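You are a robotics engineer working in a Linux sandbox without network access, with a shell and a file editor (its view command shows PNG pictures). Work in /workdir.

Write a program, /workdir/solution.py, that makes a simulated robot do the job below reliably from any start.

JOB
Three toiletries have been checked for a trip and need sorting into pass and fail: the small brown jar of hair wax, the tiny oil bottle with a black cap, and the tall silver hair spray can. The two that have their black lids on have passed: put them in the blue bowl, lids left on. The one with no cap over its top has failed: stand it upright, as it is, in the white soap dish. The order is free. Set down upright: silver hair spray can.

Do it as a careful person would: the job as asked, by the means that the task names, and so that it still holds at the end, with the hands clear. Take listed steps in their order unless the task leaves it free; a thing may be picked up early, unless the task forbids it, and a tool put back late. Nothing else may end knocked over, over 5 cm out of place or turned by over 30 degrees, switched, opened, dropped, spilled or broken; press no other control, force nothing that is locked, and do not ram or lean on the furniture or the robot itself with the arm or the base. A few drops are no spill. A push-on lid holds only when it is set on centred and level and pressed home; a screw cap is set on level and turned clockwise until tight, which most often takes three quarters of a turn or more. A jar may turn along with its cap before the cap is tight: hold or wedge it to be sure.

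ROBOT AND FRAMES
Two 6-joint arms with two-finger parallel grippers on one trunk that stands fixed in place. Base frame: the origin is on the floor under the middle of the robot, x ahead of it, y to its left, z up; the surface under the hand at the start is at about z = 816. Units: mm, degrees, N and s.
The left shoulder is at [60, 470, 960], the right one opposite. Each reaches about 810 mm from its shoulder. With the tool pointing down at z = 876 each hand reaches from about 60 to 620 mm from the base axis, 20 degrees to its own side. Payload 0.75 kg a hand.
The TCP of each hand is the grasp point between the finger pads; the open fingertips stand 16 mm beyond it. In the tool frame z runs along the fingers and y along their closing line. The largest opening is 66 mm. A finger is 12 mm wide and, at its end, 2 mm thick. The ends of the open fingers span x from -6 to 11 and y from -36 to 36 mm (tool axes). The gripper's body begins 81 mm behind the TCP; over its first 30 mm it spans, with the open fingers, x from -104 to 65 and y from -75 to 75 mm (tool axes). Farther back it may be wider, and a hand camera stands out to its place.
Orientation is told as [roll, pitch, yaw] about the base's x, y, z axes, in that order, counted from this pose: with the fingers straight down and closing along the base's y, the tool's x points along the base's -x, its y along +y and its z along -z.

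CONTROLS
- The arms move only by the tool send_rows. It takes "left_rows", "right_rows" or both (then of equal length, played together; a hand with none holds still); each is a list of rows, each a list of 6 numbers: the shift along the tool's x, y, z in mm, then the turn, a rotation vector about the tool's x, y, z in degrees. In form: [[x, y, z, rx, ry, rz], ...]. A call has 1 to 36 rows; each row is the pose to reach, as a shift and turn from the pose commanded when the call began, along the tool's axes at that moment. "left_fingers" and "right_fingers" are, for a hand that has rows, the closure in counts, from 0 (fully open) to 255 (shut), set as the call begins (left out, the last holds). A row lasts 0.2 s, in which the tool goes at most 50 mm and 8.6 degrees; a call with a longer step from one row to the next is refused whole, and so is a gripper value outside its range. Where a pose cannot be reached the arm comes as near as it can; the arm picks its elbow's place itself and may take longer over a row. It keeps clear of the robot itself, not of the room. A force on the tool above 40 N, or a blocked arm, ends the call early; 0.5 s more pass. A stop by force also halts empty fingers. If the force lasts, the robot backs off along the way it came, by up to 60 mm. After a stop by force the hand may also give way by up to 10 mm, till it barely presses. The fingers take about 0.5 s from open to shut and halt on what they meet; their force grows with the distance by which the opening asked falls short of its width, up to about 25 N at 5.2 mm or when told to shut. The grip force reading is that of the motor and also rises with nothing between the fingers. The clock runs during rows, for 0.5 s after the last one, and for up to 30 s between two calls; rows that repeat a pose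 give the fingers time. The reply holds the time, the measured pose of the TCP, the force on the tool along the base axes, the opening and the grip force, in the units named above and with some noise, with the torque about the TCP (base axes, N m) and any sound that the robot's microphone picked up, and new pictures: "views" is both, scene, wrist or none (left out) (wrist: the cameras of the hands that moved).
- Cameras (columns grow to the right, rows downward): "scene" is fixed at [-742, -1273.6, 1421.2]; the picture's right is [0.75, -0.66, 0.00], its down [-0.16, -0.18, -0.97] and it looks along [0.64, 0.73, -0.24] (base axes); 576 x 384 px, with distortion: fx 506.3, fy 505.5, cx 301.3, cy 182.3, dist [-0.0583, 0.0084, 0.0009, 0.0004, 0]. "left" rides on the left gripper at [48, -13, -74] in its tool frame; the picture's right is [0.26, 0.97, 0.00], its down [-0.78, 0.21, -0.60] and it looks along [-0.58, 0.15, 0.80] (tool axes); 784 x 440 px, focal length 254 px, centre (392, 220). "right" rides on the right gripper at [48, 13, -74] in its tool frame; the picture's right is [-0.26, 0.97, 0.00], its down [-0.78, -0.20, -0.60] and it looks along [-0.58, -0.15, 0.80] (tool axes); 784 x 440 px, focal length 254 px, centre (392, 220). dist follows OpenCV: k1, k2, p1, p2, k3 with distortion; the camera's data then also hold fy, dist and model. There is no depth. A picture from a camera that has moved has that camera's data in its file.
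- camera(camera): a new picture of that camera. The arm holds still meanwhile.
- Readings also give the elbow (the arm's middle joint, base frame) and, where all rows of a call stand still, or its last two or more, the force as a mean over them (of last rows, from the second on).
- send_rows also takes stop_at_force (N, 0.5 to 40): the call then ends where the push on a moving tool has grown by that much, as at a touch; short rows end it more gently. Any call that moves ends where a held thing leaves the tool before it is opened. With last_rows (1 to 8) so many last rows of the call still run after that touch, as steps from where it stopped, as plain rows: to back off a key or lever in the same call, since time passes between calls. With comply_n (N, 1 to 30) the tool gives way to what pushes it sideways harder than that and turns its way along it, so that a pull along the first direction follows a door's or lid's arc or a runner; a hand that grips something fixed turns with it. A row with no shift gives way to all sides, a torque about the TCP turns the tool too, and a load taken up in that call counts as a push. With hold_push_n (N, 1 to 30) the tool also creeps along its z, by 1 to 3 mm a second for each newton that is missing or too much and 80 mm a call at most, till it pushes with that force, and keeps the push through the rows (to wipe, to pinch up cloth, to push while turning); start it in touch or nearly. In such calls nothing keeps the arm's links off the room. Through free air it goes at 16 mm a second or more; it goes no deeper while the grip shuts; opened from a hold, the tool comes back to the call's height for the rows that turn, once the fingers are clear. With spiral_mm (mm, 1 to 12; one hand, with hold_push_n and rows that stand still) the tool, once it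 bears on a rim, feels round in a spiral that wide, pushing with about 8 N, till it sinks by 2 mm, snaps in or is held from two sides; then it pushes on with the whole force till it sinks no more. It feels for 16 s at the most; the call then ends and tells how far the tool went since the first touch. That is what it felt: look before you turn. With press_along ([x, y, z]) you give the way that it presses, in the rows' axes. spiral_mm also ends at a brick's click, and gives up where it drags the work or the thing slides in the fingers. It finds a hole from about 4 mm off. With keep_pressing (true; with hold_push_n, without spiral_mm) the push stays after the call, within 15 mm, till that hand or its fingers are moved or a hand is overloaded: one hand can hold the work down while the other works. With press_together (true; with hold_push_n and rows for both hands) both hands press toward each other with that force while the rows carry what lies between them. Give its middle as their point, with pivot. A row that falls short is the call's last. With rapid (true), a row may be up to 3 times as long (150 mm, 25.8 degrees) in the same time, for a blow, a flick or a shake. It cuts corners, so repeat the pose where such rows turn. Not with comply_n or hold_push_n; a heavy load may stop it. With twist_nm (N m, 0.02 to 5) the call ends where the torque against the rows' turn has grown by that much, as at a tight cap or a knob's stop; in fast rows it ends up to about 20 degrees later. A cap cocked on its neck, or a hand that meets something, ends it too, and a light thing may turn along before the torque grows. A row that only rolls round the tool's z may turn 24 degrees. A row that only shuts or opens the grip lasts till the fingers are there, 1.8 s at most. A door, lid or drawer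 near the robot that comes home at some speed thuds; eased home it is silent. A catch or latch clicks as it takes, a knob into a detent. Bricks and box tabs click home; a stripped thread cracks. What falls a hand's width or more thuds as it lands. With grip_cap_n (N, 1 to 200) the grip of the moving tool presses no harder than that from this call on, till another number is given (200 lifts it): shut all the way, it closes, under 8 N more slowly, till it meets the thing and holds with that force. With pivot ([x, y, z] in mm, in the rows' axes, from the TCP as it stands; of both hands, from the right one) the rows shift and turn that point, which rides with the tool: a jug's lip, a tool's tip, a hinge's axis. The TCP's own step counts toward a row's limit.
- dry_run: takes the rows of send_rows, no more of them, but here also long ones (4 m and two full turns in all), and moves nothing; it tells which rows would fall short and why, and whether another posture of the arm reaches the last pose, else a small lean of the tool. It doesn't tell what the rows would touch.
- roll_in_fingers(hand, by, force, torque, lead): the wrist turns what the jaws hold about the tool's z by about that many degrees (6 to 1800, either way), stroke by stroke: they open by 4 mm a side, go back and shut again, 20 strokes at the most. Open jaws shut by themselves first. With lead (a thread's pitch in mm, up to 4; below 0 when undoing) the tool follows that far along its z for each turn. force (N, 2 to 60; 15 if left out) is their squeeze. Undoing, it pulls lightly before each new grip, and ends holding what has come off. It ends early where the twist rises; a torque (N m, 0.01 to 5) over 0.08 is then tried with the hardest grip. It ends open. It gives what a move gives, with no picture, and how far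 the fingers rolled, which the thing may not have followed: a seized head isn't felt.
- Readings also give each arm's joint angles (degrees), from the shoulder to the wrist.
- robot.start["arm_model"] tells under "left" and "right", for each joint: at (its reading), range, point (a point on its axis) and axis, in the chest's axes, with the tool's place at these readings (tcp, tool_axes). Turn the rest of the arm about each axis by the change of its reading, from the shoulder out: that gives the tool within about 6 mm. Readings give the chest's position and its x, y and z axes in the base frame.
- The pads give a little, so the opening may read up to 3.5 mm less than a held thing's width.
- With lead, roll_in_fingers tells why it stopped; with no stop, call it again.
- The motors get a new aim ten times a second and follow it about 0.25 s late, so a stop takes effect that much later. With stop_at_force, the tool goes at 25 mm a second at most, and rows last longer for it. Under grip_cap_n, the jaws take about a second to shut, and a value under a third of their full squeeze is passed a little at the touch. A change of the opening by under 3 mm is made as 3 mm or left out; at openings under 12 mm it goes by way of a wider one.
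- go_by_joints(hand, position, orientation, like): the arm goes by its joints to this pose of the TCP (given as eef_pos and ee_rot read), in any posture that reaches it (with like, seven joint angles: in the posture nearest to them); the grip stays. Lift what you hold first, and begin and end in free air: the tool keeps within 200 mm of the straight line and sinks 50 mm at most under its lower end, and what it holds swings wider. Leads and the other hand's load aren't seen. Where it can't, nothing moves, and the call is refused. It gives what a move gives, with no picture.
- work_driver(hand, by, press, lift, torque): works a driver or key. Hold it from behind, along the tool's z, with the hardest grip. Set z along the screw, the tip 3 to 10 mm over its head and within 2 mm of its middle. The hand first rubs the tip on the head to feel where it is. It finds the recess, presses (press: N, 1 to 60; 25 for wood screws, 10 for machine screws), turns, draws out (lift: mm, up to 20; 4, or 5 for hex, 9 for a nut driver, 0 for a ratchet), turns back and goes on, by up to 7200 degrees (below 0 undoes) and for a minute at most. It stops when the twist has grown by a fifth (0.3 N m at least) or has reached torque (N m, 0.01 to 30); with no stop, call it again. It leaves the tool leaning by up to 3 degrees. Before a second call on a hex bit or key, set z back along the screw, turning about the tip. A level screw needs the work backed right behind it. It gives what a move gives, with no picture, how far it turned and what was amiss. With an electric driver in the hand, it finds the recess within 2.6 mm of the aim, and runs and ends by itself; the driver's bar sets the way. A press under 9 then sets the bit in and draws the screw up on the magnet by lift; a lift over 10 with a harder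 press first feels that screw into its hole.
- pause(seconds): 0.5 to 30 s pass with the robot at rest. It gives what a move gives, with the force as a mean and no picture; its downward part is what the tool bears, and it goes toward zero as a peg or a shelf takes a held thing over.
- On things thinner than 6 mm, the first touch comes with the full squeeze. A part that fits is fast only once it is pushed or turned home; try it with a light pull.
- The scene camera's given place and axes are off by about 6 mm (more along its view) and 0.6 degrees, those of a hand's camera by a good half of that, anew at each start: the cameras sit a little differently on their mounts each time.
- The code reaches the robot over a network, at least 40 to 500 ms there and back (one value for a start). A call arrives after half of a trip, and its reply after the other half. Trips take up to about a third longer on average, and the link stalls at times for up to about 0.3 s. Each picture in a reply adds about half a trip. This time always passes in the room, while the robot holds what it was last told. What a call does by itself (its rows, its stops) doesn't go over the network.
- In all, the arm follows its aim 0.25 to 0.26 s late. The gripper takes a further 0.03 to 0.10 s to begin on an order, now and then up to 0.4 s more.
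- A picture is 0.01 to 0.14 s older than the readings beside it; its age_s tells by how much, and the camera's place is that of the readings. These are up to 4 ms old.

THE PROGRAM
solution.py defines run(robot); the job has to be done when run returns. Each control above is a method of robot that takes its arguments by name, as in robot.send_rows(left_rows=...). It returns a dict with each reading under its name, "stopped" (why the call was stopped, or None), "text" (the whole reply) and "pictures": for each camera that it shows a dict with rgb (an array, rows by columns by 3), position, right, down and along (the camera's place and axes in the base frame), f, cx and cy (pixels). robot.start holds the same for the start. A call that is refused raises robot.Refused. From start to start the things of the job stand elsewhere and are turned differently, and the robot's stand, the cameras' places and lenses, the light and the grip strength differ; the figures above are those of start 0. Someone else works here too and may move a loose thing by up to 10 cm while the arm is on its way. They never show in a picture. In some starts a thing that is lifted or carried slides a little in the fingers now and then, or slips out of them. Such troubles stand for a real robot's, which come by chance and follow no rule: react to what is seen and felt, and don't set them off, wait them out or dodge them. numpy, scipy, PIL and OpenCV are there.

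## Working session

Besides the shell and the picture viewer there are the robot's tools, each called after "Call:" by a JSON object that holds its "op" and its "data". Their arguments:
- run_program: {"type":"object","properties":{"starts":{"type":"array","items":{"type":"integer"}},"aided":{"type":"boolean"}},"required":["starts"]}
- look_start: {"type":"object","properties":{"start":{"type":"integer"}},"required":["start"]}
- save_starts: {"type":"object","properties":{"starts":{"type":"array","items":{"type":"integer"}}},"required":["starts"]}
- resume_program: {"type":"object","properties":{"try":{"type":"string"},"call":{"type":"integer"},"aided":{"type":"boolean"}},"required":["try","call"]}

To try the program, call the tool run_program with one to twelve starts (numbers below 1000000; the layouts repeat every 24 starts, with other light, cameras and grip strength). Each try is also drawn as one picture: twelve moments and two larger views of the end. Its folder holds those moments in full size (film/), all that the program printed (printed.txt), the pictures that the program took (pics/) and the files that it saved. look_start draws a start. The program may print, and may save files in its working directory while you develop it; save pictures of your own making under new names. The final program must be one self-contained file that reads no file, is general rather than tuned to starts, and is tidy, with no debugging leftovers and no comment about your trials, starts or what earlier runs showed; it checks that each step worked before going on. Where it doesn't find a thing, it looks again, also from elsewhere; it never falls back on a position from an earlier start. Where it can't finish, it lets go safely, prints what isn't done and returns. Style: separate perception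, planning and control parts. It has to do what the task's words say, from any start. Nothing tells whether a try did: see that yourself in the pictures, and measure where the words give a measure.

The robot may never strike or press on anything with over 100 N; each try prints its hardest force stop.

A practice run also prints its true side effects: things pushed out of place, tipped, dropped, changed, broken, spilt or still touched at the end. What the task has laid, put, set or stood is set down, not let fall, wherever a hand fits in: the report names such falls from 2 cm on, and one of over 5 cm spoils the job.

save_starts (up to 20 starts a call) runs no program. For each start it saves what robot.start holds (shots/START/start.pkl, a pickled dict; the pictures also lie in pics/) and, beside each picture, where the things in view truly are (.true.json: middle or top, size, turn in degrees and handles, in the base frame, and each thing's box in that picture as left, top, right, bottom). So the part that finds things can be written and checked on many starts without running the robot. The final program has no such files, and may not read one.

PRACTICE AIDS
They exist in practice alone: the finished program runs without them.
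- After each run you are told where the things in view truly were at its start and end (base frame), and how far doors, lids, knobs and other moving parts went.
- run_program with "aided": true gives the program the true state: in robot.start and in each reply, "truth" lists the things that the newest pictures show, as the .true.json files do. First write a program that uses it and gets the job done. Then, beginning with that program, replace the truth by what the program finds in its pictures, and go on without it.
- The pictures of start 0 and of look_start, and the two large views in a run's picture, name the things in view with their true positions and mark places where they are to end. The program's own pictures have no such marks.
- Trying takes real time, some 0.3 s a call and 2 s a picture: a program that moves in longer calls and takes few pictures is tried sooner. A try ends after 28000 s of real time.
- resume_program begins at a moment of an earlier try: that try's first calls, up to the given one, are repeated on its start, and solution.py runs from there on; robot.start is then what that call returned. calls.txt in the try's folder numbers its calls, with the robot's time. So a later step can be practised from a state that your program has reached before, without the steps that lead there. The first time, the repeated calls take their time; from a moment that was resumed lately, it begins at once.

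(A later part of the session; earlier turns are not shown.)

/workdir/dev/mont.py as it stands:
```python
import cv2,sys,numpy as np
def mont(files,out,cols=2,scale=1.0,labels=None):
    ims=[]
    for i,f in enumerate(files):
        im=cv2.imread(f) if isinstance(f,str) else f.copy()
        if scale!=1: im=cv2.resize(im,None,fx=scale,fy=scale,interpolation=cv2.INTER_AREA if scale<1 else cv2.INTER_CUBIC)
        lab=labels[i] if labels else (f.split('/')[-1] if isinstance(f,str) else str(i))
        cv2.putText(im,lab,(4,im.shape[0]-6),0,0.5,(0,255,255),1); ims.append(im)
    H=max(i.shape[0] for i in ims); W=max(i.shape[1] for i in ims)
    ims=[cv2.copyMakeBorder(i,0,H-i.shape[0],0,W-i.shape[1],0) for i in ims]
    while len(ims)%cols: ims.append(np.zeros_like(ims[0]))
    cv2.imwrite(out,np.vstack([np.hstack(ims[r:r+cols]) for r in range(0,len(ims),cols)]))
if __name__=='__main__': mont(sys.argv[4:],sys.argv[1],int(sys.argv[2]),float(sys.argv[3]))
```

```bash
cd /workdir; cat src/15_linkage.py src/40_planning.py
```

```text
# ---------------------------------------------------------------- planning

class Linkage:
    """An arm's geometry. Its angles: swing, upper arm's rise, elbow bend, forearm roll, wrist bend, tool roll."""

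    def __init__(self, model, chest):
        points, readings, ranges = (np.array(model[key], float) for key in ("point", "at", "range"))
        shoulder, elbow, wrist = points[[1, 3, 5]]
        self.shoulder = carry(chest, shoulder)
        self.upper, self.fore, self.hand = (np.linalg.norm(b - a) for a, b in
                                            ((shoulder, elbow), (elbow, wrist), (wrist, np.array(model["tcp"]))))
        rise = np.degrees(np.arcsin((elbow - shoulder)[2] / self.upper))
        bend = np.degrees(np.arccos(unit(elbow - shoulder) @ unit(wrist - elbow)))
        self.low = np.array([-110, rise + readings[1] - ranges[1, 1], 9, -100, 10, ranges[6, 0] + 15])
        self.high = np.array([110, 150, bend - readings[3] + ranges[3, 1], 100, ranges[5, 1], ranges[6, 1] - 15])

    def angles(self, pose):
        to_wrist = pose[:3, 3] - self.hand * pose[:3, 2] - self.shoulder
        swing = np.arctan2(to_wrist[1], to_wrist[0])
        bend = np.arccos(np.clip((to_wrist @ to_wrist - self.upper ** 2 - self.fore ** 2) / (2 * self.upper * self.fore), -1, 1))
        rise = (np.arctan2(to_wrist[2], np.hypot(*to_wrist[:2]))
                + np.arctan2(self.fore * np.sin(bend), self.upper + self.fore * np.cos(bend)))
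        own = self._forearm(swing, rise - bend).T @ pose[:3, :3]
        roll, wrist = np.arctan2(own[1, 2], own[0, 2]), np.arccos(np.clip(own[2, 2], -1, 1))
        return np.degrees([swing, rise, bend, roll, wrist, np.arctan2(own[2, 1], -own[2, 0])])

    def pose(self, angles):
        swing, rise, bend = np.radians(angles[:3])
        forearm = self._forearm(swing, rise - bend)
        rotation = forearm @ Rotation.from_euler("ZYZ", angles[3:], degrees=True).as_matrix()
        position = self.upper * self._forearm(swing, rise)[:, 2] + self.fore * forearm[:, 2] + self.hand * rotation[:, 2]
        return pose_of(self.shoulder + position, rotation)

    def axes(self, angles):
        """The turn of the tool for one degree at each joint, as columns."""
        rotation = self.pose(angles)[:3, :3]
        return np.array([rotvec_of(self.pose(angles + step)[:3, :3] @ rotation.T) for step in np.eye(6)]).T

    @staticmethod
    def _forearm(swing, rise):
        """Axes of a link: x below it, y to its left, z along it."""
        (c, s), (cr, sr) = (np.cos(swing), np.sin(swing)), (np.cos(rise), np.sin(rise))
        return np.array([[c * sr, -s, c * cr], [s * sr, c, s * cr], [-cr, 0, sr]])

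    def leeway(self, angles):
        """Degrees left to the nearest limit of a joint. The elbow's count for less: a stretched arm feels poorly."""
        return min(((angles - self.low) * [1, 1, 0.35, 1, 1, 1]).min(), (self.high - angles).min())

    def within_limits(self, angles):
        """The nearest angles that the arm can take; an overstretched arm draws in toward the shoulder."""
        short = max(0, self.low[2] + 1.5 - angles[2])
        return np.clip(angles + short * np.array([0, 0.5, 1, 0, -0.5, 0]), self.low + 1.5, self.high - 1.5)


# ---------------------------------------------------------------- planning

SAFE_Z = COUNTER_Z + CAN.height + 48
COUNTER_SPOTS = grid(np.array([360.0, 20.0, COUNTER_Z]), (60, 360, 0), 20.0)
MARGIN = 14.0
FINGERTIP = np.array([3.5, 0.0, 16.0])
LAST_RESORT = 1e4
FINGER_SECTIONS = ((16, -2, 9, 3), (3, -6, 12, 7), (-10, -11, 15, 12), (-24, -16, 17, 19),
                   (-36, -20, 17, 35), (-50, -25, 17, 42), (-66, -25, 17, 42))
HAND_BODY = np.array([[x, y, z] for x in np.linspace(-104, 65, 8) for y in np.linspace(-75, 75, 7)
                      for z in (-81, -135, -190, -245)]
                     + [[x, y, z] for x, z in ((64, -61), (82, -82)) for y in (-35, 0, 35)])


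def hand_points(opening):
    """Points all over the gripper, in the tool frame."""
    fingers = [[x, side * (opening / 2 + y), z] for z, low, high, thick in FINGER_SECTIONS
               for x in (low, high) for y in (0, thick / 2, thick) for side in (-1, 1)]
    return np.vstack([fingers, HAND_BODY])


def opening_to_take(shape):
    return min(shape.width + 20, FULL_OPENING)


def opening_to_leave(shape):
    return min(1.45 * shape.width, FULL_OPENING)


def park_pose(side):
    return pose_of([295, 420 * side, 1135], tool_rotation(0, 0))


def survey_poses(side):
    return [pose_of([x, 55 + 215 * side, z], tool_rotation(0, lean)) for x, z, lean in ((320, 1165, 17), (270, 1180, -3))]


def search_spots(near):
    return sorted(grid(WORK_MIDDLE - [25, 0, 0], (100, 400, 0), 100.0), key=lambda spot: np.linalg.norm(spot - near))


def hover_over(tool):
    """The pose, back along the fingers and then up, at which the hand clears the tallest thing."""
    hover = backed(tool, np.clip((SAFE_Z - tool[2, 3]) / max(-tool[2, 2], 0.1), 140, 140 + 80 * tool[2, 2] ** 4))
    return shifted(hover, max(0, SAFE_Z - hover[2, 3]) * UP)


def approach_to(tool):
    return [backed(tool, by) for by in (0, 15, 35, 60, 90, 140)] + [hover_over(tool)]


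def cheapest(options):
    """Of (cost, option) pairs the cheapest one; (inf, None) if there is none that can be had."""
    return min((pair for pair in options if pair[0] < np.inf), key=lambda pair: pair[0], default=(np.inf, None))


@dataclass
class Grasp:
    """A way to take a thing: the tool's heading and lean, and the distance from the thing's foot."""
    heading: float
    lean: float
    height: float

    def tool(self, pose):
        heading = self.heading
        if lies(pose):
            axis = heading_of(pose[:3, 2])
            heading = axis + 180 * round((heading - axis) / 180)
        point = carry(pose, self.height * UP)
        point[2] = max(point[2], COUNTER_Z + 23)
        rotation = tool_rotation(heading, self.lean)
        return pose_of(point - rotation @ PAD_MIDDLE, rotation)

    def in_hand(self, tool, pose):
        """The thing's pose in the tool frame once the pads have centred it and turned its axis into their plane."""
        pose = np.linalg.inv(tool) @ pose
        axis = unit(pose[:3, 2] * [1, 0, 1])
        rotation = turn(np.degrees(np.cross(pose[:3, 2], axis))) @ pose[:3, :3]
        return pose_of(carry(pose, self.height * UP) * [1, 0, 1] - self.height * axis, rotation)


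@dataclass
class Shove:
    """A way to push a lying thing lengthwise with shut fingers: how far toward its top, and the tool's heading and lean."""
    length: float
    heading: float = 0.0
    lean: float = 0.0

    def outcome(self, pose):
        return shifted(pose, self.length * level(heading_of(pose[:3, 2])))

    def tools(self, shape, pose):
        """The tool's poses before and after the push."""
        ahead, rotation = np.sign(self.length) * level(heading_of(pose[:3, 2])), tool_rotation(self.heading, self.lean)
        end = shape.middle(pose) - shape.height / 2 * ahead
        touching = pose_of(np.r_[end[:2], COUNTER_Z + 10] - rotation @ FINGERTIP, rotation)
        return shifted(touching, -18 * ahead), shifted(touching, abs(self.length) * ahead)


@dataclass
class Target:
    """Where a thing is to go: on a support, or (None) on the counter near a point; upright, or else lying."""
    support: Shape = None
    near: np.ndarray = None
    lying: bool = False


@dataclass
class Berth:
    """A way to set a thing down: on what, where from the middle of that, the tool's heading, and how far tipped ahead."""
    support: Shape
    offset: np.ndarray
    heading: float
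    tip: float

    def pose(self, scene, shape, in_hand):
        upright = righted(tool_rotation(0, 45) @ in_hand[:3, :3])
        facing = heading_of((upright @ in_hand[:3, :3].T)[:, 1]) - 90
        rotation = turn(self.heading * UP) @ turn([0, self.tip, 0]) @ turn(-facing * UP) @ upright
        base = scene.poses[self.support][:3, 3] if self.support else COUNTER_Z * UP
        return shape.rested(pose_of(base + self.offset - shape.height / 2 * rotation[:, 2], rotation), self.support, base)

    def tool(self, scene, shape, in_hand):
        return self.pose(scene, shape, in_hand) @ np.linalg.inv(in_hand)


class Planner:
    """Chooses poses and ways for an arm that keep within its reach and clear of the things."""

    def __init__(self, scene):
        self.scene = scene

    def errand(self, handicaps, shape):
        """The arm, grasp and target for the thing's next move, or None. handicaps: an added cost for each arm.

        It goes to its goal if it can; else it is brought nearer, stood up, or laid so that it can be stood up.
        """
        pose, goal = self.scene.poses[shape], self.scene.poses[GOALS[shape]]
        middle = shape.middle(pose)
        if lies(pose):
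            handy = np.array([350, np.clip(middle[1], -150, 150), COUNTER_Z])
            targets = [(0, Target(near=middle)), (LAST_RESORT, Target(near=handy, lying=True))]
        else:
            detour = 150 if apart(pose, goal) > 200 else LAST_RESORT
            targets = [(0, Target(GOALS[shape])), (detour, Target(near=(middle + goal[:3, 3]) / 2))]
        grasps, best = {arm: self._grasps(arm, shape, pose) for arm in handicaps}, (np.inf, None)
        for (detour, target), arm in itertools.product(targets, handicaps):
            tried = set()
            for cost, grasp in grasps[arm]:
                kind, cost = (grasp.lean, lies(pose) and grasp.heading), cost + detour + handicaps[arm]
                if cost < best[0] and kind not in tried:
                    tried.add(kind)
                    cost += self.berth(arm, shape, grasp.in_hand(grasp.tool(pose), pose), target, best[0] - cost)[0]
                    best = cheapest([best, (cost, (arm, grasp, target))])
        return best[1]

    def shove(self, arms, shape):
        """The arm and the push that best bring a lying thing to where it can be taken, or None. The can's top is spared."""
        pose, points, options = self.scene.poses[shape], hand_points(0), []
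        for length in (50, 85, 120) if shape is CAN else (50, 85, 120, -50, -85, -120):
            outcome = Shove(length).outcome(pose)
            solid = carry(outcome, shape.surface)
            room = min(self.scene.room(solid, [shape]), self.scene.clutter_gaps(solid).min(), 40)
            taking = cheapest(pair for arm in arms for pair in self._grasps(arm, shape, outcome))[0]
            astray = np.linalg.norm(COUNTER_SPOTS - shape.middle(outcome) * [1, 1, 0] - COUNTER_Z * UP, axis=1).min()
            cost = min(taking, 300) + 0.5 * abs(length) + 3 * astray - 5 * room
            for arm, aside, lean in itertools.product(arms if astray < 70 and room > 3 else [], range(-90, 91, 15), range(-42, 49, 6)):
                shove = Shove(length, arm.heading_to(pose[:3, 3]) + aside, lean)
                start, end = shove.tools(shape, pose)
                tools = approach_to(start) + [(start + end) / 2, end, backed(end, 50), backed(end, 100)]
                options.append((cost + 0.4 * (abs(aside) + abs(lean)) + self._strain(arm, tools, points, [shape]), (arm, shove)))
        return cheapest(options)[1]

    def _strain(self, arm, tools, points, but):
        """How flat these poses are, and how near they bring joints to their limits and the points to things."""
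        leeway, lean = np.inf, 180 - tilt_of(tools[0])
        if lean > 75:
            return np.inf
        for tool in tools:
            leeway = min(leeway, arm.leeway(tool))
            if leeway < 2:
                return np.inf
        swept = np.vstack([carry(tool, points) for tool in tools])
        gaps = self.scene.gaps(swept, but)
        if min(gaps.values(), default=np.inf) < 3 or swept[:, 2].min() < COUNTER_Z:
            return np.inf
        low = swept[swept[:, 2] < COUNTER_Z + CLUTTER_HEIGHT]
        return (3 * max(0, 12 - leeway) + 2 * max(0, lean - 54) + 40 * (self.scene.heights(low) < 0).any()
                + sum(4 * max(0, (30 if shape is CAN else MARGIN) - gap) for shape, gap in gaps.items()))

    def _grasps(self, arm, shape, pose):
        """The ways in which the arm can take the thing, the easiest first, each with its cost."""
        points, ahead = hand_points(opening_to_take(shape)), arm.heading_to(shape.middle(pose))
        if lies(pose):
            heights = np.arange(40, 141, 20) if shape is CAN else [shape.grip - 8]
            options = [(0.4 * abs(lean) + abs(height - 0.55 * shape.height), Grasp(heading_of(pose[:3, 2]) + back, lean, height))
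                       for back in (0, 180) for lean in range(-42, 55, 6) for height in heights]
        else:
            options = [(0.4 * abs(aside) + abs(lean - 12), Grasp(ahead + aside, lean, shape.grip))
                       for aside in range(-90, 91, 15) for lean in range(0, 55, 6)]
        rated = []
        for cost, grasp in options:
            rated.append((cost + self._strain(arm, approach_to(grasp.tool(pose)), points, [shape]), grasp))
        return sorted((pair for pair in rated if pair[0] < np.inf), key=lambda pair: pair[0])

    def _offsets(self, arm, shape, target):
        """Places for the thing, each with its cost. The first in the bowl leaves room for the next."""
        if target.support is DISH:
            return [(0, np.zeros(3))]
        if target.support is BOWL:
            centre = self.scene.poses[BOWL][:3, 3]
            ahead = arm.heading_to(centre)
            if not self.scene.contents(BOWL):
                return [(3 * abs(out - 42 + shape.radius), out * level(ahead)) for out in range(2, 34, 4)]
            places = [(2 * out + 15 * max(0, out - 38) + 0.1 * abs(aside), out * level(ahead + 180 + aside))
                      for out in range(0, 56, 2) for aside in range(-180, 180, 15)]
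            rooms = [self.scene.room((centre + place + 35 * UP)[None], [shape, BOWL]) - shape.radius for _, place in places]
            return [(cost + 8 * max(0, 5 - room), place) for (cost, place), room in zip(places, rooms) if 1 < room < 9]
        spots = np.vstack([target.near * [1, 1, 0] + COUNTER_Z * UP, COUNTER_SPOTS])
        rooms = np.minimum(self.scene.clutter_gaps(spots), [self.scene.room(spot[None] + 20 * UP, [shape]) for spot in spots])
        return [(0.5 * np.linalg.norm((spot - target.near)[:2]) + max(0, 45 - room), spot * [1, 1, 0])
                for spot, room in zip(spots, rooms - shape.radius) if room > 10]

    def berth(self, arm, shape, in_hand, target, limit=np.inf):
        """The cost of the easiest way to set the held thing down, if it is under the limit, and that way."""
        base = self.scene.poses[target.support][:3, 3] if target.support else np.zeros(3)
        if target.lying:
            turns = [(abs(angle_between(aside, 90 - tip) - 120), aside, tip)
                     for aside in range(-180, 180, 15) for tip in (90, -90)]
        else:
            tips = (0, 7, 14) if target.support is BOWL else (0,)
            asides = range(-90, 91, 15) if target.support else range(-180, 180, 15)
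            turns = [(0.4 * abs(aside) + 3 * tip, aside, tip) for aside in asides for tip in tips]
        offsets = self._offsets(arm, shape, target)
        least = cheapest(offsets)[0]
        options = sorted(((cost - least + more, offset, aside, tip) for cost, offset in offsets for more, aside, tip in turns),
                         key=lambda option: option[0])
        points, best = hand_points(opening_to_leave(shape)), (np.inf, None)
        for cost, offset, aside, tip in options[:2500]:
            if cost >= min(best[0], limit):
                break
            berth = Berth(target.support, offset, arm.heading_to(base + offset) + aside, tip)
            tool = berth.tool(self.scene, shape, in_hand)
            tools = [tool, shifted(tool, 35 * UP), shifted(tool, 80 * UP), backed(tool, 40), backed(tool, 100)]
            cost += self._strain(arm, tools, points, [shape])
            if cost < best[0] and target.lying:
                regrasp = Grasp(heading_of((tool @ in_hand)[:3, 2]), -33, shape.grip - 8).tool(tool @ in_hand)
                cost += self._strain(arm, approach_to(regrasp), points, [shape])
            if cost < best[0]:
                solid = carry(tool @ in_hand, shape.surface)
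                if self.scene.room(solid, [shape, target.support]) > 1 and (target.support or self.scene.clutter_gaps(solid).min() > 10):
                    best = cost, berth
        return best

    def lookout(self, arm, tool, support):
        """A pose like this one but beside the support, near the arm's way, with the support in view."""
        points = np.vstack([hand_points(arm.opening), carry(arm.in_hand, arm.load.surface)])
        options = []
        for heading in range(0, 360, 15):
            option = shifted(tool, (support.radius + arm.load.radius + 25) * level(heading))
            unseen = 1 - arm.view.seen_from(option @ arm.calibration.mount).shows(self.scene.solid(support)).mean()
            options.append((400 * unseen + apart(option, arm.pose) + self._strain(arm, [option], points, [arm.load]), option))
        return cheapest(options + [(LAST_RESORT, tool)])[1]

    def vantage(self, arm, point, height):
        """A pose with the tool at this height from which the camera has the point in clear view, or None."""
        for lean in range(4, 61, 4):
            rotation = tool_rotation(arm.heading_to(point), lean)
            sight, camera = rotation @ turn([0, -11, 0])[:, 2], rotation @ arm.calibration.mount[:3, 3]
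            tool = pose_of(point + sight * (height + camera[2] - point[2]) / sight[2] - camera, rotation)
            if arm.leeway(tool) > 8 and tool[0, 3] < COUNTER_CELLS[:, 0].max() - 70:
                return tool
        return None

    @staticmethod
    def at_height(arm, tool, height):
        """The pose at this height, drawn in toward the shoulder as far as the arm needs."""
        tool = shifted(tool, (height - tool[2, 3]) * UP)
        inward = -level(arm.heading_to(tool[:3, 3]))
        options = (shifted(tool, by * inward) for by in range(0, 200, 10))
        return next((option for option in options if arm.leeway(option) > 2), tool)

    def route(self, arm, goal):
        """To a height, across, and on to the goal: an empty hand over all things, a load as low as clears them."""
        start = arm.pose
        if not arm.load:
            height = max(start[2, 3], goal[2, 3], SAFE_Z)
            return [self.at_height(arm, start, height), self.at_height(arm, goal, height), goal]
        points = np.vstack([hand_points(arm.opening), carry(arm.in_hand, arm.load.surface)])
        for height in np.arange(min(start[2, 3], goal[2, 3]), SAFE_Z + 150, 3):
            ends = self.at_height(arm, start, height), self.at_height(arm, goal, height)
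            swept = np.vstack([carry(tool, points) for tool in arm.way(*ends, np.linspace(0, 1, 16))])
            low = swept[swept[:, 2] < COUNTER_Z + CLUTTER_HEIGHT + MARGIN]
            if (self.scene.heights(low) > MARGIN - 1).all() and self.scene.room(swept, [arm.load]) > MARGIN - 1:
                break
        return [*ends, goal]
```

```bash
cd /workdir; cat src/50_control.py; cat dev/logwrap.py dev/sabot.py dev/n.sh dev/show.py dev/replay.py dev/build.py dev/ed.py
```

```text
# ---------------------------------------------------------------- control

class Setback(Exception):
    """A step did not work out."""


class Arm:
    """Moves an arm to true poses. Its joints are soft and stick, so the pose that is sent leads the one wanted."""

    SAG = np.array([[0, 0.16, -0.21, 0, 0, 0], [0, 0.18, 0.10, 0, 0, 0]])
    FRICTION = np.array([[0.1, 0.75, 0.4, 0.1, 0.2, 0.1], [0, 0.14, 0.08, 0, 0, 0]])
    FAST, CARRY, SLOW = 26.0, 16.0, 7.0

    def __init__(self, robot, hand):
        start = robot.start
        self.robot, self.hand, self.side = robot, hand, 1 if hand == "left" else -1
        self.linkage = Linkage(start["arm_model"][hand], pose_of(start["chest position"]))
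        self.load = self.in_hand = self.view = self._hold = None
        self._read(start)
        self.sent, self.bias, self.dragged = self.reading, np.zeros(6), np.zeros(6)
        self.calibration = Calibration(self.linkage, Shot(start["pictures"][hand], self.reading, self.opening))

    @property
    def pose(self):
        return self.calibration.true(self.reading)

    def leeway(self, tool):
        angles = self.calibration.angles_for(tool)
        return min(self.linkage.leeway(angles), self.linkage.leeway(angles + self.calibration.offsets))

    def heading_to(self, point):
        return heading_of(point - self.linkage.shoulder)

    def _read(self, reply):
        rotation = Rotation.from_euler("xyz", reply[f"{self.hand}_ee_rot"], degrees=True).as_matrix()
        self.reading = pose_of(reply[f"{self.hand}_eef_pos"], rotation @ FINGERS_DOWN)
        self.opening, self.upthrust = reply[f"{self.hand}_gripper_width"], reply[f"{self.hand}_force"][2]

    def _send(self, poses, **options):
        steps = np.linalg.inv(self.sent) @ np.array(poses)
        rows = np.c_[steps[:, :3, 3], rotvec_of(steps[:, :3, :3])].round(3).tolist()
        try:
            reply = self.robot.send_rows(**{f"{self.hand}_rows": rows}, **options)
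        except self.robot.Refused as refusal:
            raise Setback(f"the {self.hand} arm refused a move: {refusal}") from refusal
        self._read(reply)
        trouble = reply["stopped"] or ("a pose was out of reach" if "out of reach" in reply["text"] else None)
        self.sent = self.reading if trouble else poses[-1]
        if self.load and self.opening < 8:
            lost, self.load = self.load, None
            raise Setback(f"the {lost.name} slipped out of the fingers")
        if trouble:
            raise Setback(f"the {self.hand} arm stopped: {trouble}")
        return reply

    def _dead_band(self, angles):
        """By how much the sent angles lead the read ones at rest: the middle and the half width of the range."""
        stretch = np.linalg.norm((self.linkage.pose(angles)[:3, 3] - self.linkage.shoulder)[:2]) / 100 - 4
        return [1, stretch] @ self.SAG + self.bias, [1, stretch] @ self.FRICTION

    def way(self, start, goal, parts):
        """Poses on the straight way from start to goal; the tool turns as its joints would have it."""
        first, last = self.calibration.angles_for(start), self.calibration.angles_for(goal)
        return [pose_of(start[:3, 3] + part * (goal - start)[:3, 3],
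                        self.linkage.pose(first + part * (last - first) + self.calibration.offsets)[:3, :3]) for part in parts]

    def _leg(self, start, goal, pace):
        """The way in steps of a row, eased at both ends."""
        poses = self.way(start, goal, np.linspace(0, 1, 9))
        turning = 8 * max(np.linalg.norm(rotvec_of(a[:3, :3].T @ b[:3, :3])) for a, b in zip(poses, poses[1:]))
        count = int(np.ceil(max(np.linalg.norm((goal - start)[:3, 3]) / pace, turning / 4, 0.1))) + 1
        return self.way(start, goal, 0.5 - 0.5 * np.cos(np.pi * np.arange(1, count + 1) / count))

    def move(self, *waypoints, pace=None):
        pace = pace or (self.CARRY if self.load else self.FAST)
        corners = [self.pose]
        for waypoint in waypoints:
            if not np.allclose(waypoint, corners[-1], atol=1e-3):
                corners.append(waypoint)
        angles = self.linkage.angles(self.reading)
        middle, half = self._dead_band(angles)
        lead = self.linkage.angles(self.sent) - angles - middle
        side = np.where(self.dragged, self.dragged, np.clip(lead / half, -1, 1))
        self.bias = np.clip(self.bias + lead - side * half, -2.5, 2.5)
        poses, last_corner = [], angles
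        for start, goal in zip(corners, corners[1:]):
            last_corner = angles
            for tool in self._leg(start, goal, pace):
                before, angles = angles, self.calibration.angles_for(tool)
                side = np.clip(side + (angles - before) / 0.1, -1, 1)
                middle, half = self._dead_band(angles)
                poses.append(self.linkage.pose(self.linkage.within_limits(angles + middle + side * half)))
        self.dragged = np.zeros(6)
        for first in range(0, len(poses), 36):
            self._send(poses[first:first + 36])
        self.dragged = np.where((self.linkage.angles(self.reading) - last_corner) * side > 0.1, np.sign(side), 0)

    def miss(self, goal):
        """From the tool to the goal, along the tool's axes."""
        return carry(np.linalg.inv(self.pose), goal[:3, 3])

    def settle(self, goal, tolerance):
        """Corrects the pose till it is within tolerance (along the tool's x, y, z) of the goal; tells whether it is."""
        for _ in range(4):
            if np.all(np.abs(self.miss(goal)) < tolerance):
                return True
            self.move(goal, pace=self.SLOW)
        return np.all(np.abs(self.miss(goal)) < tolerance)

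    def lower(self, goal, least):
        """Lowers the load toward the pose at which it should bear, to no less than so far above that.

        Tells whether it bears: then the arm stalls and feels it.
        """
        free = []
        for _ in range(60):
            height = self.pose[2, 3] - goal[2, 3]
            if height < least + 1:
                break
            step = np.clip((height - 4) / 3, 2, 8)
            self.move(shifted(goal, (height - step) * UP), pace=self.SLOW)
            sunk = height - (self.pose[2, 3] - goal[2, 3])
            firmly = 3.0 if self.load is CAN or height > 4 else 1.0
            if free and sunk < 0.5 * step and self.upthrust > np.percentile(free, 60) + firmly:
                return True
            free.append(self.upthrust)
        return False

    def grip(self, opening):
        if abs(opening - self.opening) > 1:
            self._send([self.sent] * 3, **{f"{self.hand}_fingers": round(255 * (1 - opening / FULL_OPENING))})

    def take(self, shape, in_hand):
        self.load, self.in_hand = shape, in_hand
        self._hold = self.opening, held_at(in_hand)

    def holds_well(self, slack):
        """Whether the load is held as wide as it was taken, and has slid along its axis by less than this."""
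        opening, height = self._hold
        return abs(self.opening - opening) < 1.5 and abs(held_at(self.in_hand) - height) < slack

    def shoot(self):
        reply = self._send([self.sent], views="wrist")
        return Shot(reply["pictures"][self.hand], self.reading, self.opening)


# ---- development logger (not part of the final program)
import pickle as _pk, time as _tm, traceback as _tb, sys as _sys, os as _os
_LOG=[]; _VIEWS=[]; _NOTES=[]; _TRUTH={}; _CLOCK=[0.0]
def _note(*a): _NOTES.append('[%d %.0fs] '%(len(_LOG)-1,_CLOCK[0])+' '.join(str(x) for x in a))
def _slim(rep):
    rep=dict(rep)
    tr=rep.get('truth') or []
    for t in tr:
        if isinstance(t,dict) and 'centre' in t: _TRUTH[t['name']]=t
    rep['pictures']={k:{**p,'rgb':cv2.imencode('.png',np.ascontiguousarray(p['rgb']))[1]} for k,p in rep.get('pictures',{}).items() if k!='scene'}
    return rep
class _Rob:
    def __init__(s,r): s.r=r; s.start=r.start; s.Refused=r.Refused; _LOG.append(('start',{},_slim(r.start)))
    def send_rows(s,**k):
        rep=s.r.send_rows(**k); _CLOCK[0]=rep['clock']; _LOG.append((_sys._getframe(2).f_code.co_name+'<'+_sys._getframe(3).f_code.co_name,k,_slim(rep)))
        if rep['stopped'] or 'out of reach' in rep['text']: _note('STOP',rep['stopped'] or rep['text'][:200].replace('\n',' '))
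        return rep
np.set_printoptions(precision=1,suppress=True,linewidth=200)
_TN={JAR:'hair wax tin',BOTTLE:'oil dropper bottle',CAN:'hair spray can',BOWL:'small plastic bowl',DISH:'soap dish'}
_SN={JAR:'jar',BOTTLE:'bot',CAN:'can',BOWL:'bowl',DISH:'dish'}
def _dots(im,view,shape,pose,col):
    pts,_=shape.outline(carry(np.linalg.inv(pose),view.eye),4)
    for u in view.pixels(view.in_camera(carry(pose,pts))):
        if np.abs(u).max()<5000: cv2.circle(im,tuple(int(x) for x in np.round(u)),1,col,-1)
_JOB=[None]; _upd=Scene.update
def _update(self,view,shapes,wanted=(),fallen=False):
    before={_SN[k]:(v,self.trust[k]) for k,v in self.poses.items()}; t=_tm.process_time(); seen=_upd(self,view,shapes,wanted,fallen); im=view.rgb[...,::-1].copy(); txt=[]
    for sh,P in self.poses.items():
        _dots(im,view,sh,P,(0,255,0) if sh in seen else (0,0,255))
        if sh in wanted or (sh in shapes and (not self.sure(sh) or _SN[sh] not in before or apart(before[_SN[sh]][0],P)>18)):
            e=''
            if _TN[sh] in _TRUTH: e=' e%s'%np.round(sh.middle(P)[:2]-np.array(_TRUTH[_TN[sh]]['centre'][:2])).astype(int)
            txt.append('%s%s %s t%.0f %.2f%s'%(_SN[sh],'' if sh in seen else '?',np.round(P[:3,3]).astype(int),tilt_of(P),self.trust[sh],e))
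    for u in view.pixels(view.in_camera(COUNTER_CELLS[self._rough>.65])):
        if np.abs(u).max()<5000: cv2.circle(im,tuple(int(x) for x in np.round(u)),1,(255,0,255),-1)
    for arm in _JOB[0].arms:
        if arm.load:
            P=arm.pose@arm.in_hand; _dots(im,view,arm.load,P,(255,255,0)); txt.append('held %s tilt %.1f'%(carry(arm.in_hand,arm.load.grip*UP),tilt_of(P)))
    _VIEWS.append(dict(i=len(_LOG)-1,pose=view.pose,before=before,wanted=[_SN[w] for w in wanted],arms={a.hand:dict(mount=a.calibration.mount,pose=a.pose,load=a.load and _SN[a.load],in_hand=a.in_hand,w=a.opening) for a in _JOB[0].arms},after={_SN[k]:(v,self.trust[k]) for k,v in self.poses.items()}))
    _os.makedirs('dbg',exist_ok=True); cv2.imwrite('dbg/%03d_%d.jpg'%(len(_LOG)-1,len(_NOTES)),im)
    _note('  look',[_SN[w] for w in wanted],'; '.join(txt),'cpu %.1f'%(_tm.process_time()-t)); return seen
Scene.update=_update
_mv=Arm.move
def _move(self,*w,**k):
    try: _mv(self,*w,**k)
    finally: _note('    mv',self.hand[0],_sys._getframe(1).f_code.co_name,np.round(w[-1][:3,3]).astype(int),'miss',self.miss(w[-1]),'dz %.1f'%(w[-1][2,3]-self.pose[2,3]),'w',self.opening,'Fz',self.upthrust)
Arm.move=_move
def _wrap(name):
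    f=getattr(Job,name)
    def g(self,*a,**k):
        _JOB[0]=self
        if name!='find' or not self.scene.sure(a[0]): _note(name.upper(),*[_SN[x] if isinstance(x,Shape) else x.hand if isinstance(x,Arm) else 'h%.0f L%.0f z%.0f'%(x.heading,x.lean,x.height) if isinstance(x,Grasp) else (x.support and _SN[x.support],x.near,x.lying) if isinstance(x,Target) else x for x in a if not isinstance(x,np.ndarray) and not callable(x)])
        try: r=f(self,*a,**k)
        except Setback as e: _note('SETBACK',e); raise
        if name=='survey': _note([(x.calibration.offsets,x.calibration.shift) for x in self.arms])
        return r
    setattr(Job,name,g)
for _n in ('survey','find','pick','approach','put','shove','release','inspect','recover','set_aside','let_go'):
    if hasattr(Job,_n): _wrap(_n)
_brt=Planner.berth
def _berth(self,arm,*a,**k):
    r=_brt(self,arm,*a,**k)
    if arm.load: _note('   berth %.0f'%r[0],r[1] and (r[1].offset,round(r[1].heading),r[1].tip))
    return r
Planner.berth=_berth
_run=run
def run(robot):
    try: _run(_Rob(robot))
    except BaseException as e:
        _note(_tb.format_exc()); print('CRASH',repr(e)[:200])
    finally:
        _pk.dump(_LOG,open('log.pkl','wb')); _pk.dump(_VIEWS,open('views.pkl','wb')); open('notes.txt','w').write('\n'.join(_NOTES)+'\n')

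# ---- practice only: makes mishaps of our own to try the recovery; the mode follows the start number
_S=int(_os.getcwd().rsplit('start',1)[1].split('_')[0]); _rng=np.random.default_rng(_S)
_MODE={1:'can',2:'jar',3:'bot',4:'candish',5:'jarbowl',6:'botbowl',7:'shift',8:'shiftgoal'}.get(_S//240 if _S>=240 else 0); _DID=set()
def _drop(self,arm,tilt):
    P=arm.pose; _note('SABOTAGE',_MODE)
    if tilt:
        for _ in range(50):
            h=_rng.uniform(0,360); T=turn_about(P[:3,3],turn(tilt*level(h)))@P
            land=(T@arm.in_hand)[:3,3]+110*unit((T@arm.in_hand)[:3,2]*[1,1,0])*(arm.load is CAN)
            if arm.leeway(T)>3 and 290<land[0]<450: break
        arm.move(T)
    arm.load=None; arm.grip(66); arm.move(backed(arm.pose,100)); raise Setback('own drop')
_put0=Job.put
def _put(self,arm,target):
    n=_SN[arm.load]
    if target.support and n not in _DID and _MODE and _MODE.startswith(n):
        _DID.add(n)
        if _MODE!=n: self.travel(arm,self.over(arm,self.choose_berth(arm,target)))
        _drop(self,arm,{'can':16,'candish':16,'jar':35,'bot':20,'jarbowl':25,'botbowl':15}[_MODE])
    return _put0(self,arm,target)
Job.put=_put
def _fake(self,sh):
    for _ in range(99):
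        d=_rng.uniform(40,100)*level(_rng.uniform(0,360)); Q=shifted(self.scene.poses[sh],d)
        if 280<Q[0,3]<470 and all(apart(Q,P)>o.radius+sh.radius+5 for o,P in self.scene.poses.items() if o is not sh and GOALS.get(o) is not sh): break
    for o in [sh]+self.scene.contents(sh): self.scene.poses[o]=shifted(self.scene.poses[o],d)
    _note('SABOTAGE belief',_SN[sh],d)
_pick0=Job.pick
def _pick(self,arm,shape,grasp):
    if _MODE=='shift' and shape not in _DID: _DID.add(shape); _fake(self,shape)
    return _pick0(self,arm,shape,grasp)
Job.pick=_pick
_app0=Job.approach
def _app(self,arm,target):
    if _MODE=='shiftgoal' and arm.load not in _DID: _DID.add(arm.load); _fake(self,target.support)
    return _app0(self,arm,target)
Job.approach=_app
#!/bin/bash
# notes of run $1 between calls $2 and $3; with a 4th argument also the moves
awk -v a=$2 -v b=$3 '{n=substr($1,2)+0} n>=a && n<=b' /workdir/runs/$1/notes.txt | { [ -n "$4" ] && cat || grep -v "    mv"; } | sed 's/np.float64//g; s/array//g; s/  */ /g; s/ cpu [0-9.]*//; s/(the readings.*//' | cut -c1-190
import sys,glob
from mont import mont
run=glob.glob('/workdir/runs/'+sys.argv[1]+'*')[0] if '_' not in sys.argv[1] else '/workdir/runs/'+sys.argv[1]
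sc=1.0; ids=sys.argv[2:]
if ids and ids[0].startswith('s'): sc=float(ids[0][1:]); ids=ids[1:]
fs=[f for i in ids for f in sorted(glob.glob(run+'/dbg/%03d_*.jpg'%int(i)))] if ids else sorted(glob.glob(run+'/dbg/*.jpg'))
mont(fs,'/workdir/view/a.png',min(len(fs),int(2.05/sc)),sc)
from lg import *
SH={'jar':JAR,'bot':BOTTLE,'can':CAN,'bowl':BOWL,'dish':DISH}
def views(run,upto=9999,only=None):
    L=getlog(run); V=pickle.load(open('/workdir/runs/'+run+'/views.pkl','rb'))
    shots=[i for i,l in enumerate(L) if i and l[2]['pictures']]
    for v,i in zip(V,shots):
        if i>upto: break
        if only and i not in only: continue
        h,p=next(iter(L[i][2]['pictures'].items())); a=v['arms'][h]
        view=View(p,v['pose'],a['mount'],L[i][2][h+'_gripper_width']); view.raw=view
        if a['load']: view=view.without([carry(a['pose']@a['in_hand'],SH[a['load']].surface)])
        yield i,view,v,a,L
def scene_of(d):
    sc=Scene()
    for k,(P,t) in d.items(): sc.note(SH[k],P,t)
    return sc
import glob,sys
src=''.join(open(f).read() for f in sorted(glob.glob('/workdir/src/*.py'))).rstrip()+'\n'
open('/workdir/dev/sol.py','w').write(src)
if len(sys.argv)>1:
    extra=''.join(open('/workdir/dev/'+f).read() for f in sys.argv[1:] if f!='final')
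    open('/workdir/solution.py','w').write(src+extra)
def sub(p,*pairs):
    p='/workdir/'+p; s=open(p).read()
    for a,b in pairs:
        assert s.count(a)==1,(p,a,s.count(a)); s=s.replace(a,b)
    open(p,'w').write(s)
def between(p,a,b,new):
    p='/workdir/'+p; s=open(p).read(); i=s.index(a); j=s.index(b,i+1) if b else len(s)
    open(p,'w').write(s[:i]+new+s[j:])
```

```bash
cd /workdir; cp -r src dev/src_v3; dev/n.sh 012_start727 0 9999 | head -120
```

```text
[0 0s] SURVEY left
[5 7s] look [] can [359 152 818] t0 0.63 e[ 1 -1]; dish [352 384 815] t0 0.71 e[ 1 -1]
[5 7s] look [] jar [331 31 817] t0 0.87 e[1 0]; bot [292 108 812] t0 0.77 e[ 2 -3]; bowl [ 338 -109 826] t0 0.77 e[-5 10]
[5 7s] [(([ 0.2, 0.2, -0.2, -1.1, -0.5, -0.9]), ([ 0., 0., -1.])), (([0., 0., 0., 0., 0., 0.]), ([0., 0., 0.]))]
[5 7s] SURVEY right
[10 24s] look []
[10 24s] look []
[10 24s] [(([ 0.2, 0.2, -0.2, -1.1, -0.5, -0.9]), ([ 0., 0., -1.])), (([ 0.7, 0.2, -0.2, -2.6, -0.8, -1.9]), ([-2.5, 4.4, -1.5]))]
[10 24s] PICK left can h-47 L12 z132
[13 40s] look ['can'] can [359 151 818] t0 0.82 e[ 1 -2]
[15 42s] look ['can'] can [359 150 818] t0 0.82 e[ 1 -3]
[17 45s] look ['can'] can [359 150 818] t0 0.82 e[ 1 -3]
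[22 55s] look [] held [ 1.1 0. -1.7] tilt 1.0
[22 55s] APPROACH left ('dish', None, False)
[22 55s] berth 0 (([0., 0., 0.]), -16, 0)
[24 60s] look ['dish'] dish [353 380 817] t0 0.91 e[ 2 -5]; held [ 1.3 0.2 -2.1] tilt 0.3
[24 60s] PUT left ('dish', None, False)
[24 60s] berth 0 (([0., 0., 0.]), -17, 0)
[26 64s] look ['dish'] dish [354 382 818] t0 0.91 e[ 3 -3]; held [ 4.5 -0.1 9.3] tilt 1.6
[27 66s] look [] held [ 4.7 -0.1 9.2] tilt 1.8
[37 76s] look [] held [ 4.9 -0.1 9.1] tilt 0.1
[37 76s] RELEASE left
[39 82s] INSPECT can
[41 85s] look ['can', 'dish'] can [352 382 829] t0 0.83 e[ 0 -3]; dish [351 382 817] t0 0.91 e[ 0 -3]
[41 85s] PICK right jar h61 L12 z38
[44 94s] look ['jar'] jar [331 31 818] t0 0.90 e[1 0]
[46 98s] look ['jar'] jar [332 33 818] t0 0.90 e[3 2]
[48 101s] look ['jar'] jar [333 33 818] t0 0.90 e[3 2]
[52 108s] look [] held [4.8 0.2 3.4] tilt 0.6
[52 108s] APPROACH right ('bowl', None, False)
[52 108s] berth 0 (([ 8.8, 10.9, 0. ]), 51, 0)
[54 113s] look ['bowl'] bowl? [ 342 -119 819] t0 0.83 e[-1 0]; held [4.8 0.2 3.4] tilt 0.6
[54 113s] PUT right ('bowl', None, False)
[54 113s] berth 0 (([ 8.8, 10.9, 0. ]), 51, 0)
[56 118s] look ['bowl'] bowl [ 348 -117 817] t0 0.83 e[5 2]; held [4.9 0.3 3.4] tilt 0.5
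[66 130s] look [] held [5. 0.3 3.3] tilt 0.4
[74 139s] look [] held [5.4 0.4 3.2] tilt 1.3
[74 139s] RELEASE right
[76 145s] INSPECT jar
[78 148s] look ['jar', 'bowl'] jar [ 359 -105 822] t1 0.77 e[4 1]; bowl [ 348 -116 817] t0 0.86 e[4 1]
[78 148s] PICK right bot h68 L18 z37
[81 167s] look ['bot'] bot [295 117 812] t0 0.85 e[5 6]
[83 170s] look ['bot'] bot [297 118 814] t0 0.85 e[7 7]
[85 173s] look ['bot'] bot [294 114 818] t0 0.85 e[4 3]
[90 181s] look [] held [ 1.1 0.1 -3.7] tilt 1.5
[90 181s] APPROACH right ('bowl', None, False)
[90 181s] berth 44 (([-22.8, -27.9, 0. ]), 51, 0)
[92 188s] look ['bowl'] jar [ 378 -108 814] t1 0.77 e[23 -2]; bowl [ 367 -119 809] t0 0.86 e[23 -2]; held [ 1.2 0. -3.8] tilt 0.5
[92 188s] SABOTAGE bot
[95 194s] RECOVER
[96 197s] INSPECT jar
[98 201s] look ['jar', 'bowl'] jar [ 357 -101 820] t3 0.92 e[2 3]; bot? [237 -56 905] t1 0.00 e[33 -6]; bowl [ 347 -116 816] t0 0.86 e[3 1]
[98 201s] FIND bot
[100 206s] look ['bot'] bot? [209 -88 814] t0 0.43 e[ 5 -38]
[103 224s] look ['bot'] bot? [349 -92 846] t44 0.47 e[128 -21]
[106 240s] look ['bot'] bot? [239 -63 832] t92 0.48 e[0 8]
[108 249s] look ['bot'] bot [241 -64 838] t91 0.71 e[0 3]
[108 249s] PICK left bot h150 L-36 z29
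[113 280s] look ['bot'] bot? [241 -64 838] t91 0.36 e[0 3]
[113 280s] SETBACK the oil bottle is not where it was
[113 280s] RECOVER
[114 282s] INSPECT jar
[118 300s] look ['jar', 'bowl'] jar [ 361 -102 822] t4 0.92 e[5 2]; bot? [241 -64 838] t91 0.36 e[0 3]; bowl [ 348 -116 817] t0 0.90 e[4 1]
[118 300s] FIND bot
[120 304s] look ['bot'] bot? [246 -62 833] t90 0.50 e[4 3]
[122 313s] look ['bot'] bot [243 -63 834] t91 0.60 e[2 3]
[122 313s] PICK left bot h153 L-42 z29
[127 345s] look ['bot'] bot? [243 -63 834] t91 0.30 e[2 3]
[127 345s] SETBACK the oil bottle is not where it was
[127 345s] RECOVER
[128 347s] INSPECT jar
[132 365s] look ['jar', 'bowl'] jar [ 361 -103 824] t5 0.92 e[5 2]; bot? [243 -63 834] t91 0.30 e[2 3]; bowl [ 348 -117 817] t0 0.90 e[4 0]
[132 365s] FIND bot
[134 369s] look ['bot'] bot? [245 -62 832] t90 0.48 e[3 3]
[136 378s] look ['bot'] bot [243 -63 833] t92 0.60 e[2 3]
[136 378s] PICK left bot h153 L-42 z29
[141 411s] look ['bot'] bot? [243 -63 833] t92 0.30 e[2 3]
[141 411s] SETBACK the oil bottle is not where it was
[141 411s] RECOVER
[142 413s] INSPECT jar
[146 431s] look ['jar', 'bowl'] jar [ 360 -101 822] t4 0.92 e[4 3]; bot? [243 -63 833] t92 0.30 e[2 3]; bowl [ 347 -115 816] t0 0.90 e[3 2]
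[146 431s] FIND bot
[148 434s] look ['bot'] bot? [245 -62 833] t90 0.46 e[3 3]
[150 443s] look ['bot'] bot [243 -63 834] t91 0.60 e[1 2]
[150 443s] PICK right bot h153 L-36 z29
[153 468s] look ['bot'] bot? [243 -63 834] t91 0.30 e[1 2]
[153 468s] SETBACK the oil bottle is not where it was
[153 468s] RECOVER
[154 470s] INSPECT jar
[156 479s] look ['jar', 'bowl'] jar [361 -99 823] t5 0.92 e[5 4]; bot? [243 -63 834] t91 0.30 e[1 2]; bowl [ 349 -115 815] t0 0.90 e[5 2]
[156 479s] FIND bot
[158 482s] look ['bot'] bot? [246 -60 831] t90 0.43 e[4 5]
[160 491s] look ['bot'] bot [243 -61 836] t90 0.59 e[2 4]
[160 491s] PICK left bot h153 L-36 z29
[165 520s] look ['bot'] bot? [243 -61 836] t90 0.30 e[2 4]
[165 520s] SETBACK the oil bottle is not where it was
[165 520s] RECOVER
[166 522s] INSPECT jar
[170 540s] look ['jar', 'bowl'] jar [367 -96 818] t10 0.92 e[9 6]; bot? [243 -61 836] t90 0.30 e[2 4]; bowl [ 349 -116 815] t0 0.90 e[5 1]
[170 540s] FIND bot
[172 544s] look ['bot'] bot? [246 -61 831] t91 0.45 e[4 4]
[174 553s] look ['bot'] bot [243 -64 838] t92 0.63 e[2 3]
[174 553s] PICK right bot h152 L-36 z29
[177 576s] look ['bot'] bot? [243 -64 838] t92 0.32 e[2 3]
[177 576s] SETBACK the oil bottle is not where it was
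[177 576s] RECOVER
[178 578s] INSPECT jar
[180 586s] look ['jar', 'bowl'] jar [367 -96 820] t10 0.93 e[8 6]; bot? [243 -64 838] t92 0.32 e[2 3]; bowl [ 346 -115 818] t0 0.90 e[2 2]
[180 586s] FIND bot
[182 590s] look ['bot'] bot [243 -62 840] t88 0.59 e[1 3]
[182 590s] PICK left bot h153 L-36 z29
[187 620s] look ['bot'] bot? [243 -62 840] t88 0.29 e[1 3]
[187 620s] SETBACK the oil bottle is not where it was
[187 620s] RECOVER
[188 623s] INSPECT jar
[192 640s] look ['jar', 'bowl'] jar [370 -99 824] t12 0.94 e[9 4]; bot? [243 -62 840] t88 0.29 e[1 3]; bowl [ 349 -114 815] t0 0.90 e[5 3]
[192 640s] FIND bot
[194 644s] look ['bot'] bot? [247 -62 832] t91 0.50 e[5 4]
[196 653s] look ['bot'] bot [243 -62 838] t91 0.57 e[2 3]
[196 653s] PICK right bot h153 L-36 z29
```

```bash
cd /workdir/dev; python3 show.py 012_start727 92 108 113 153
```

```text
(no output)
```

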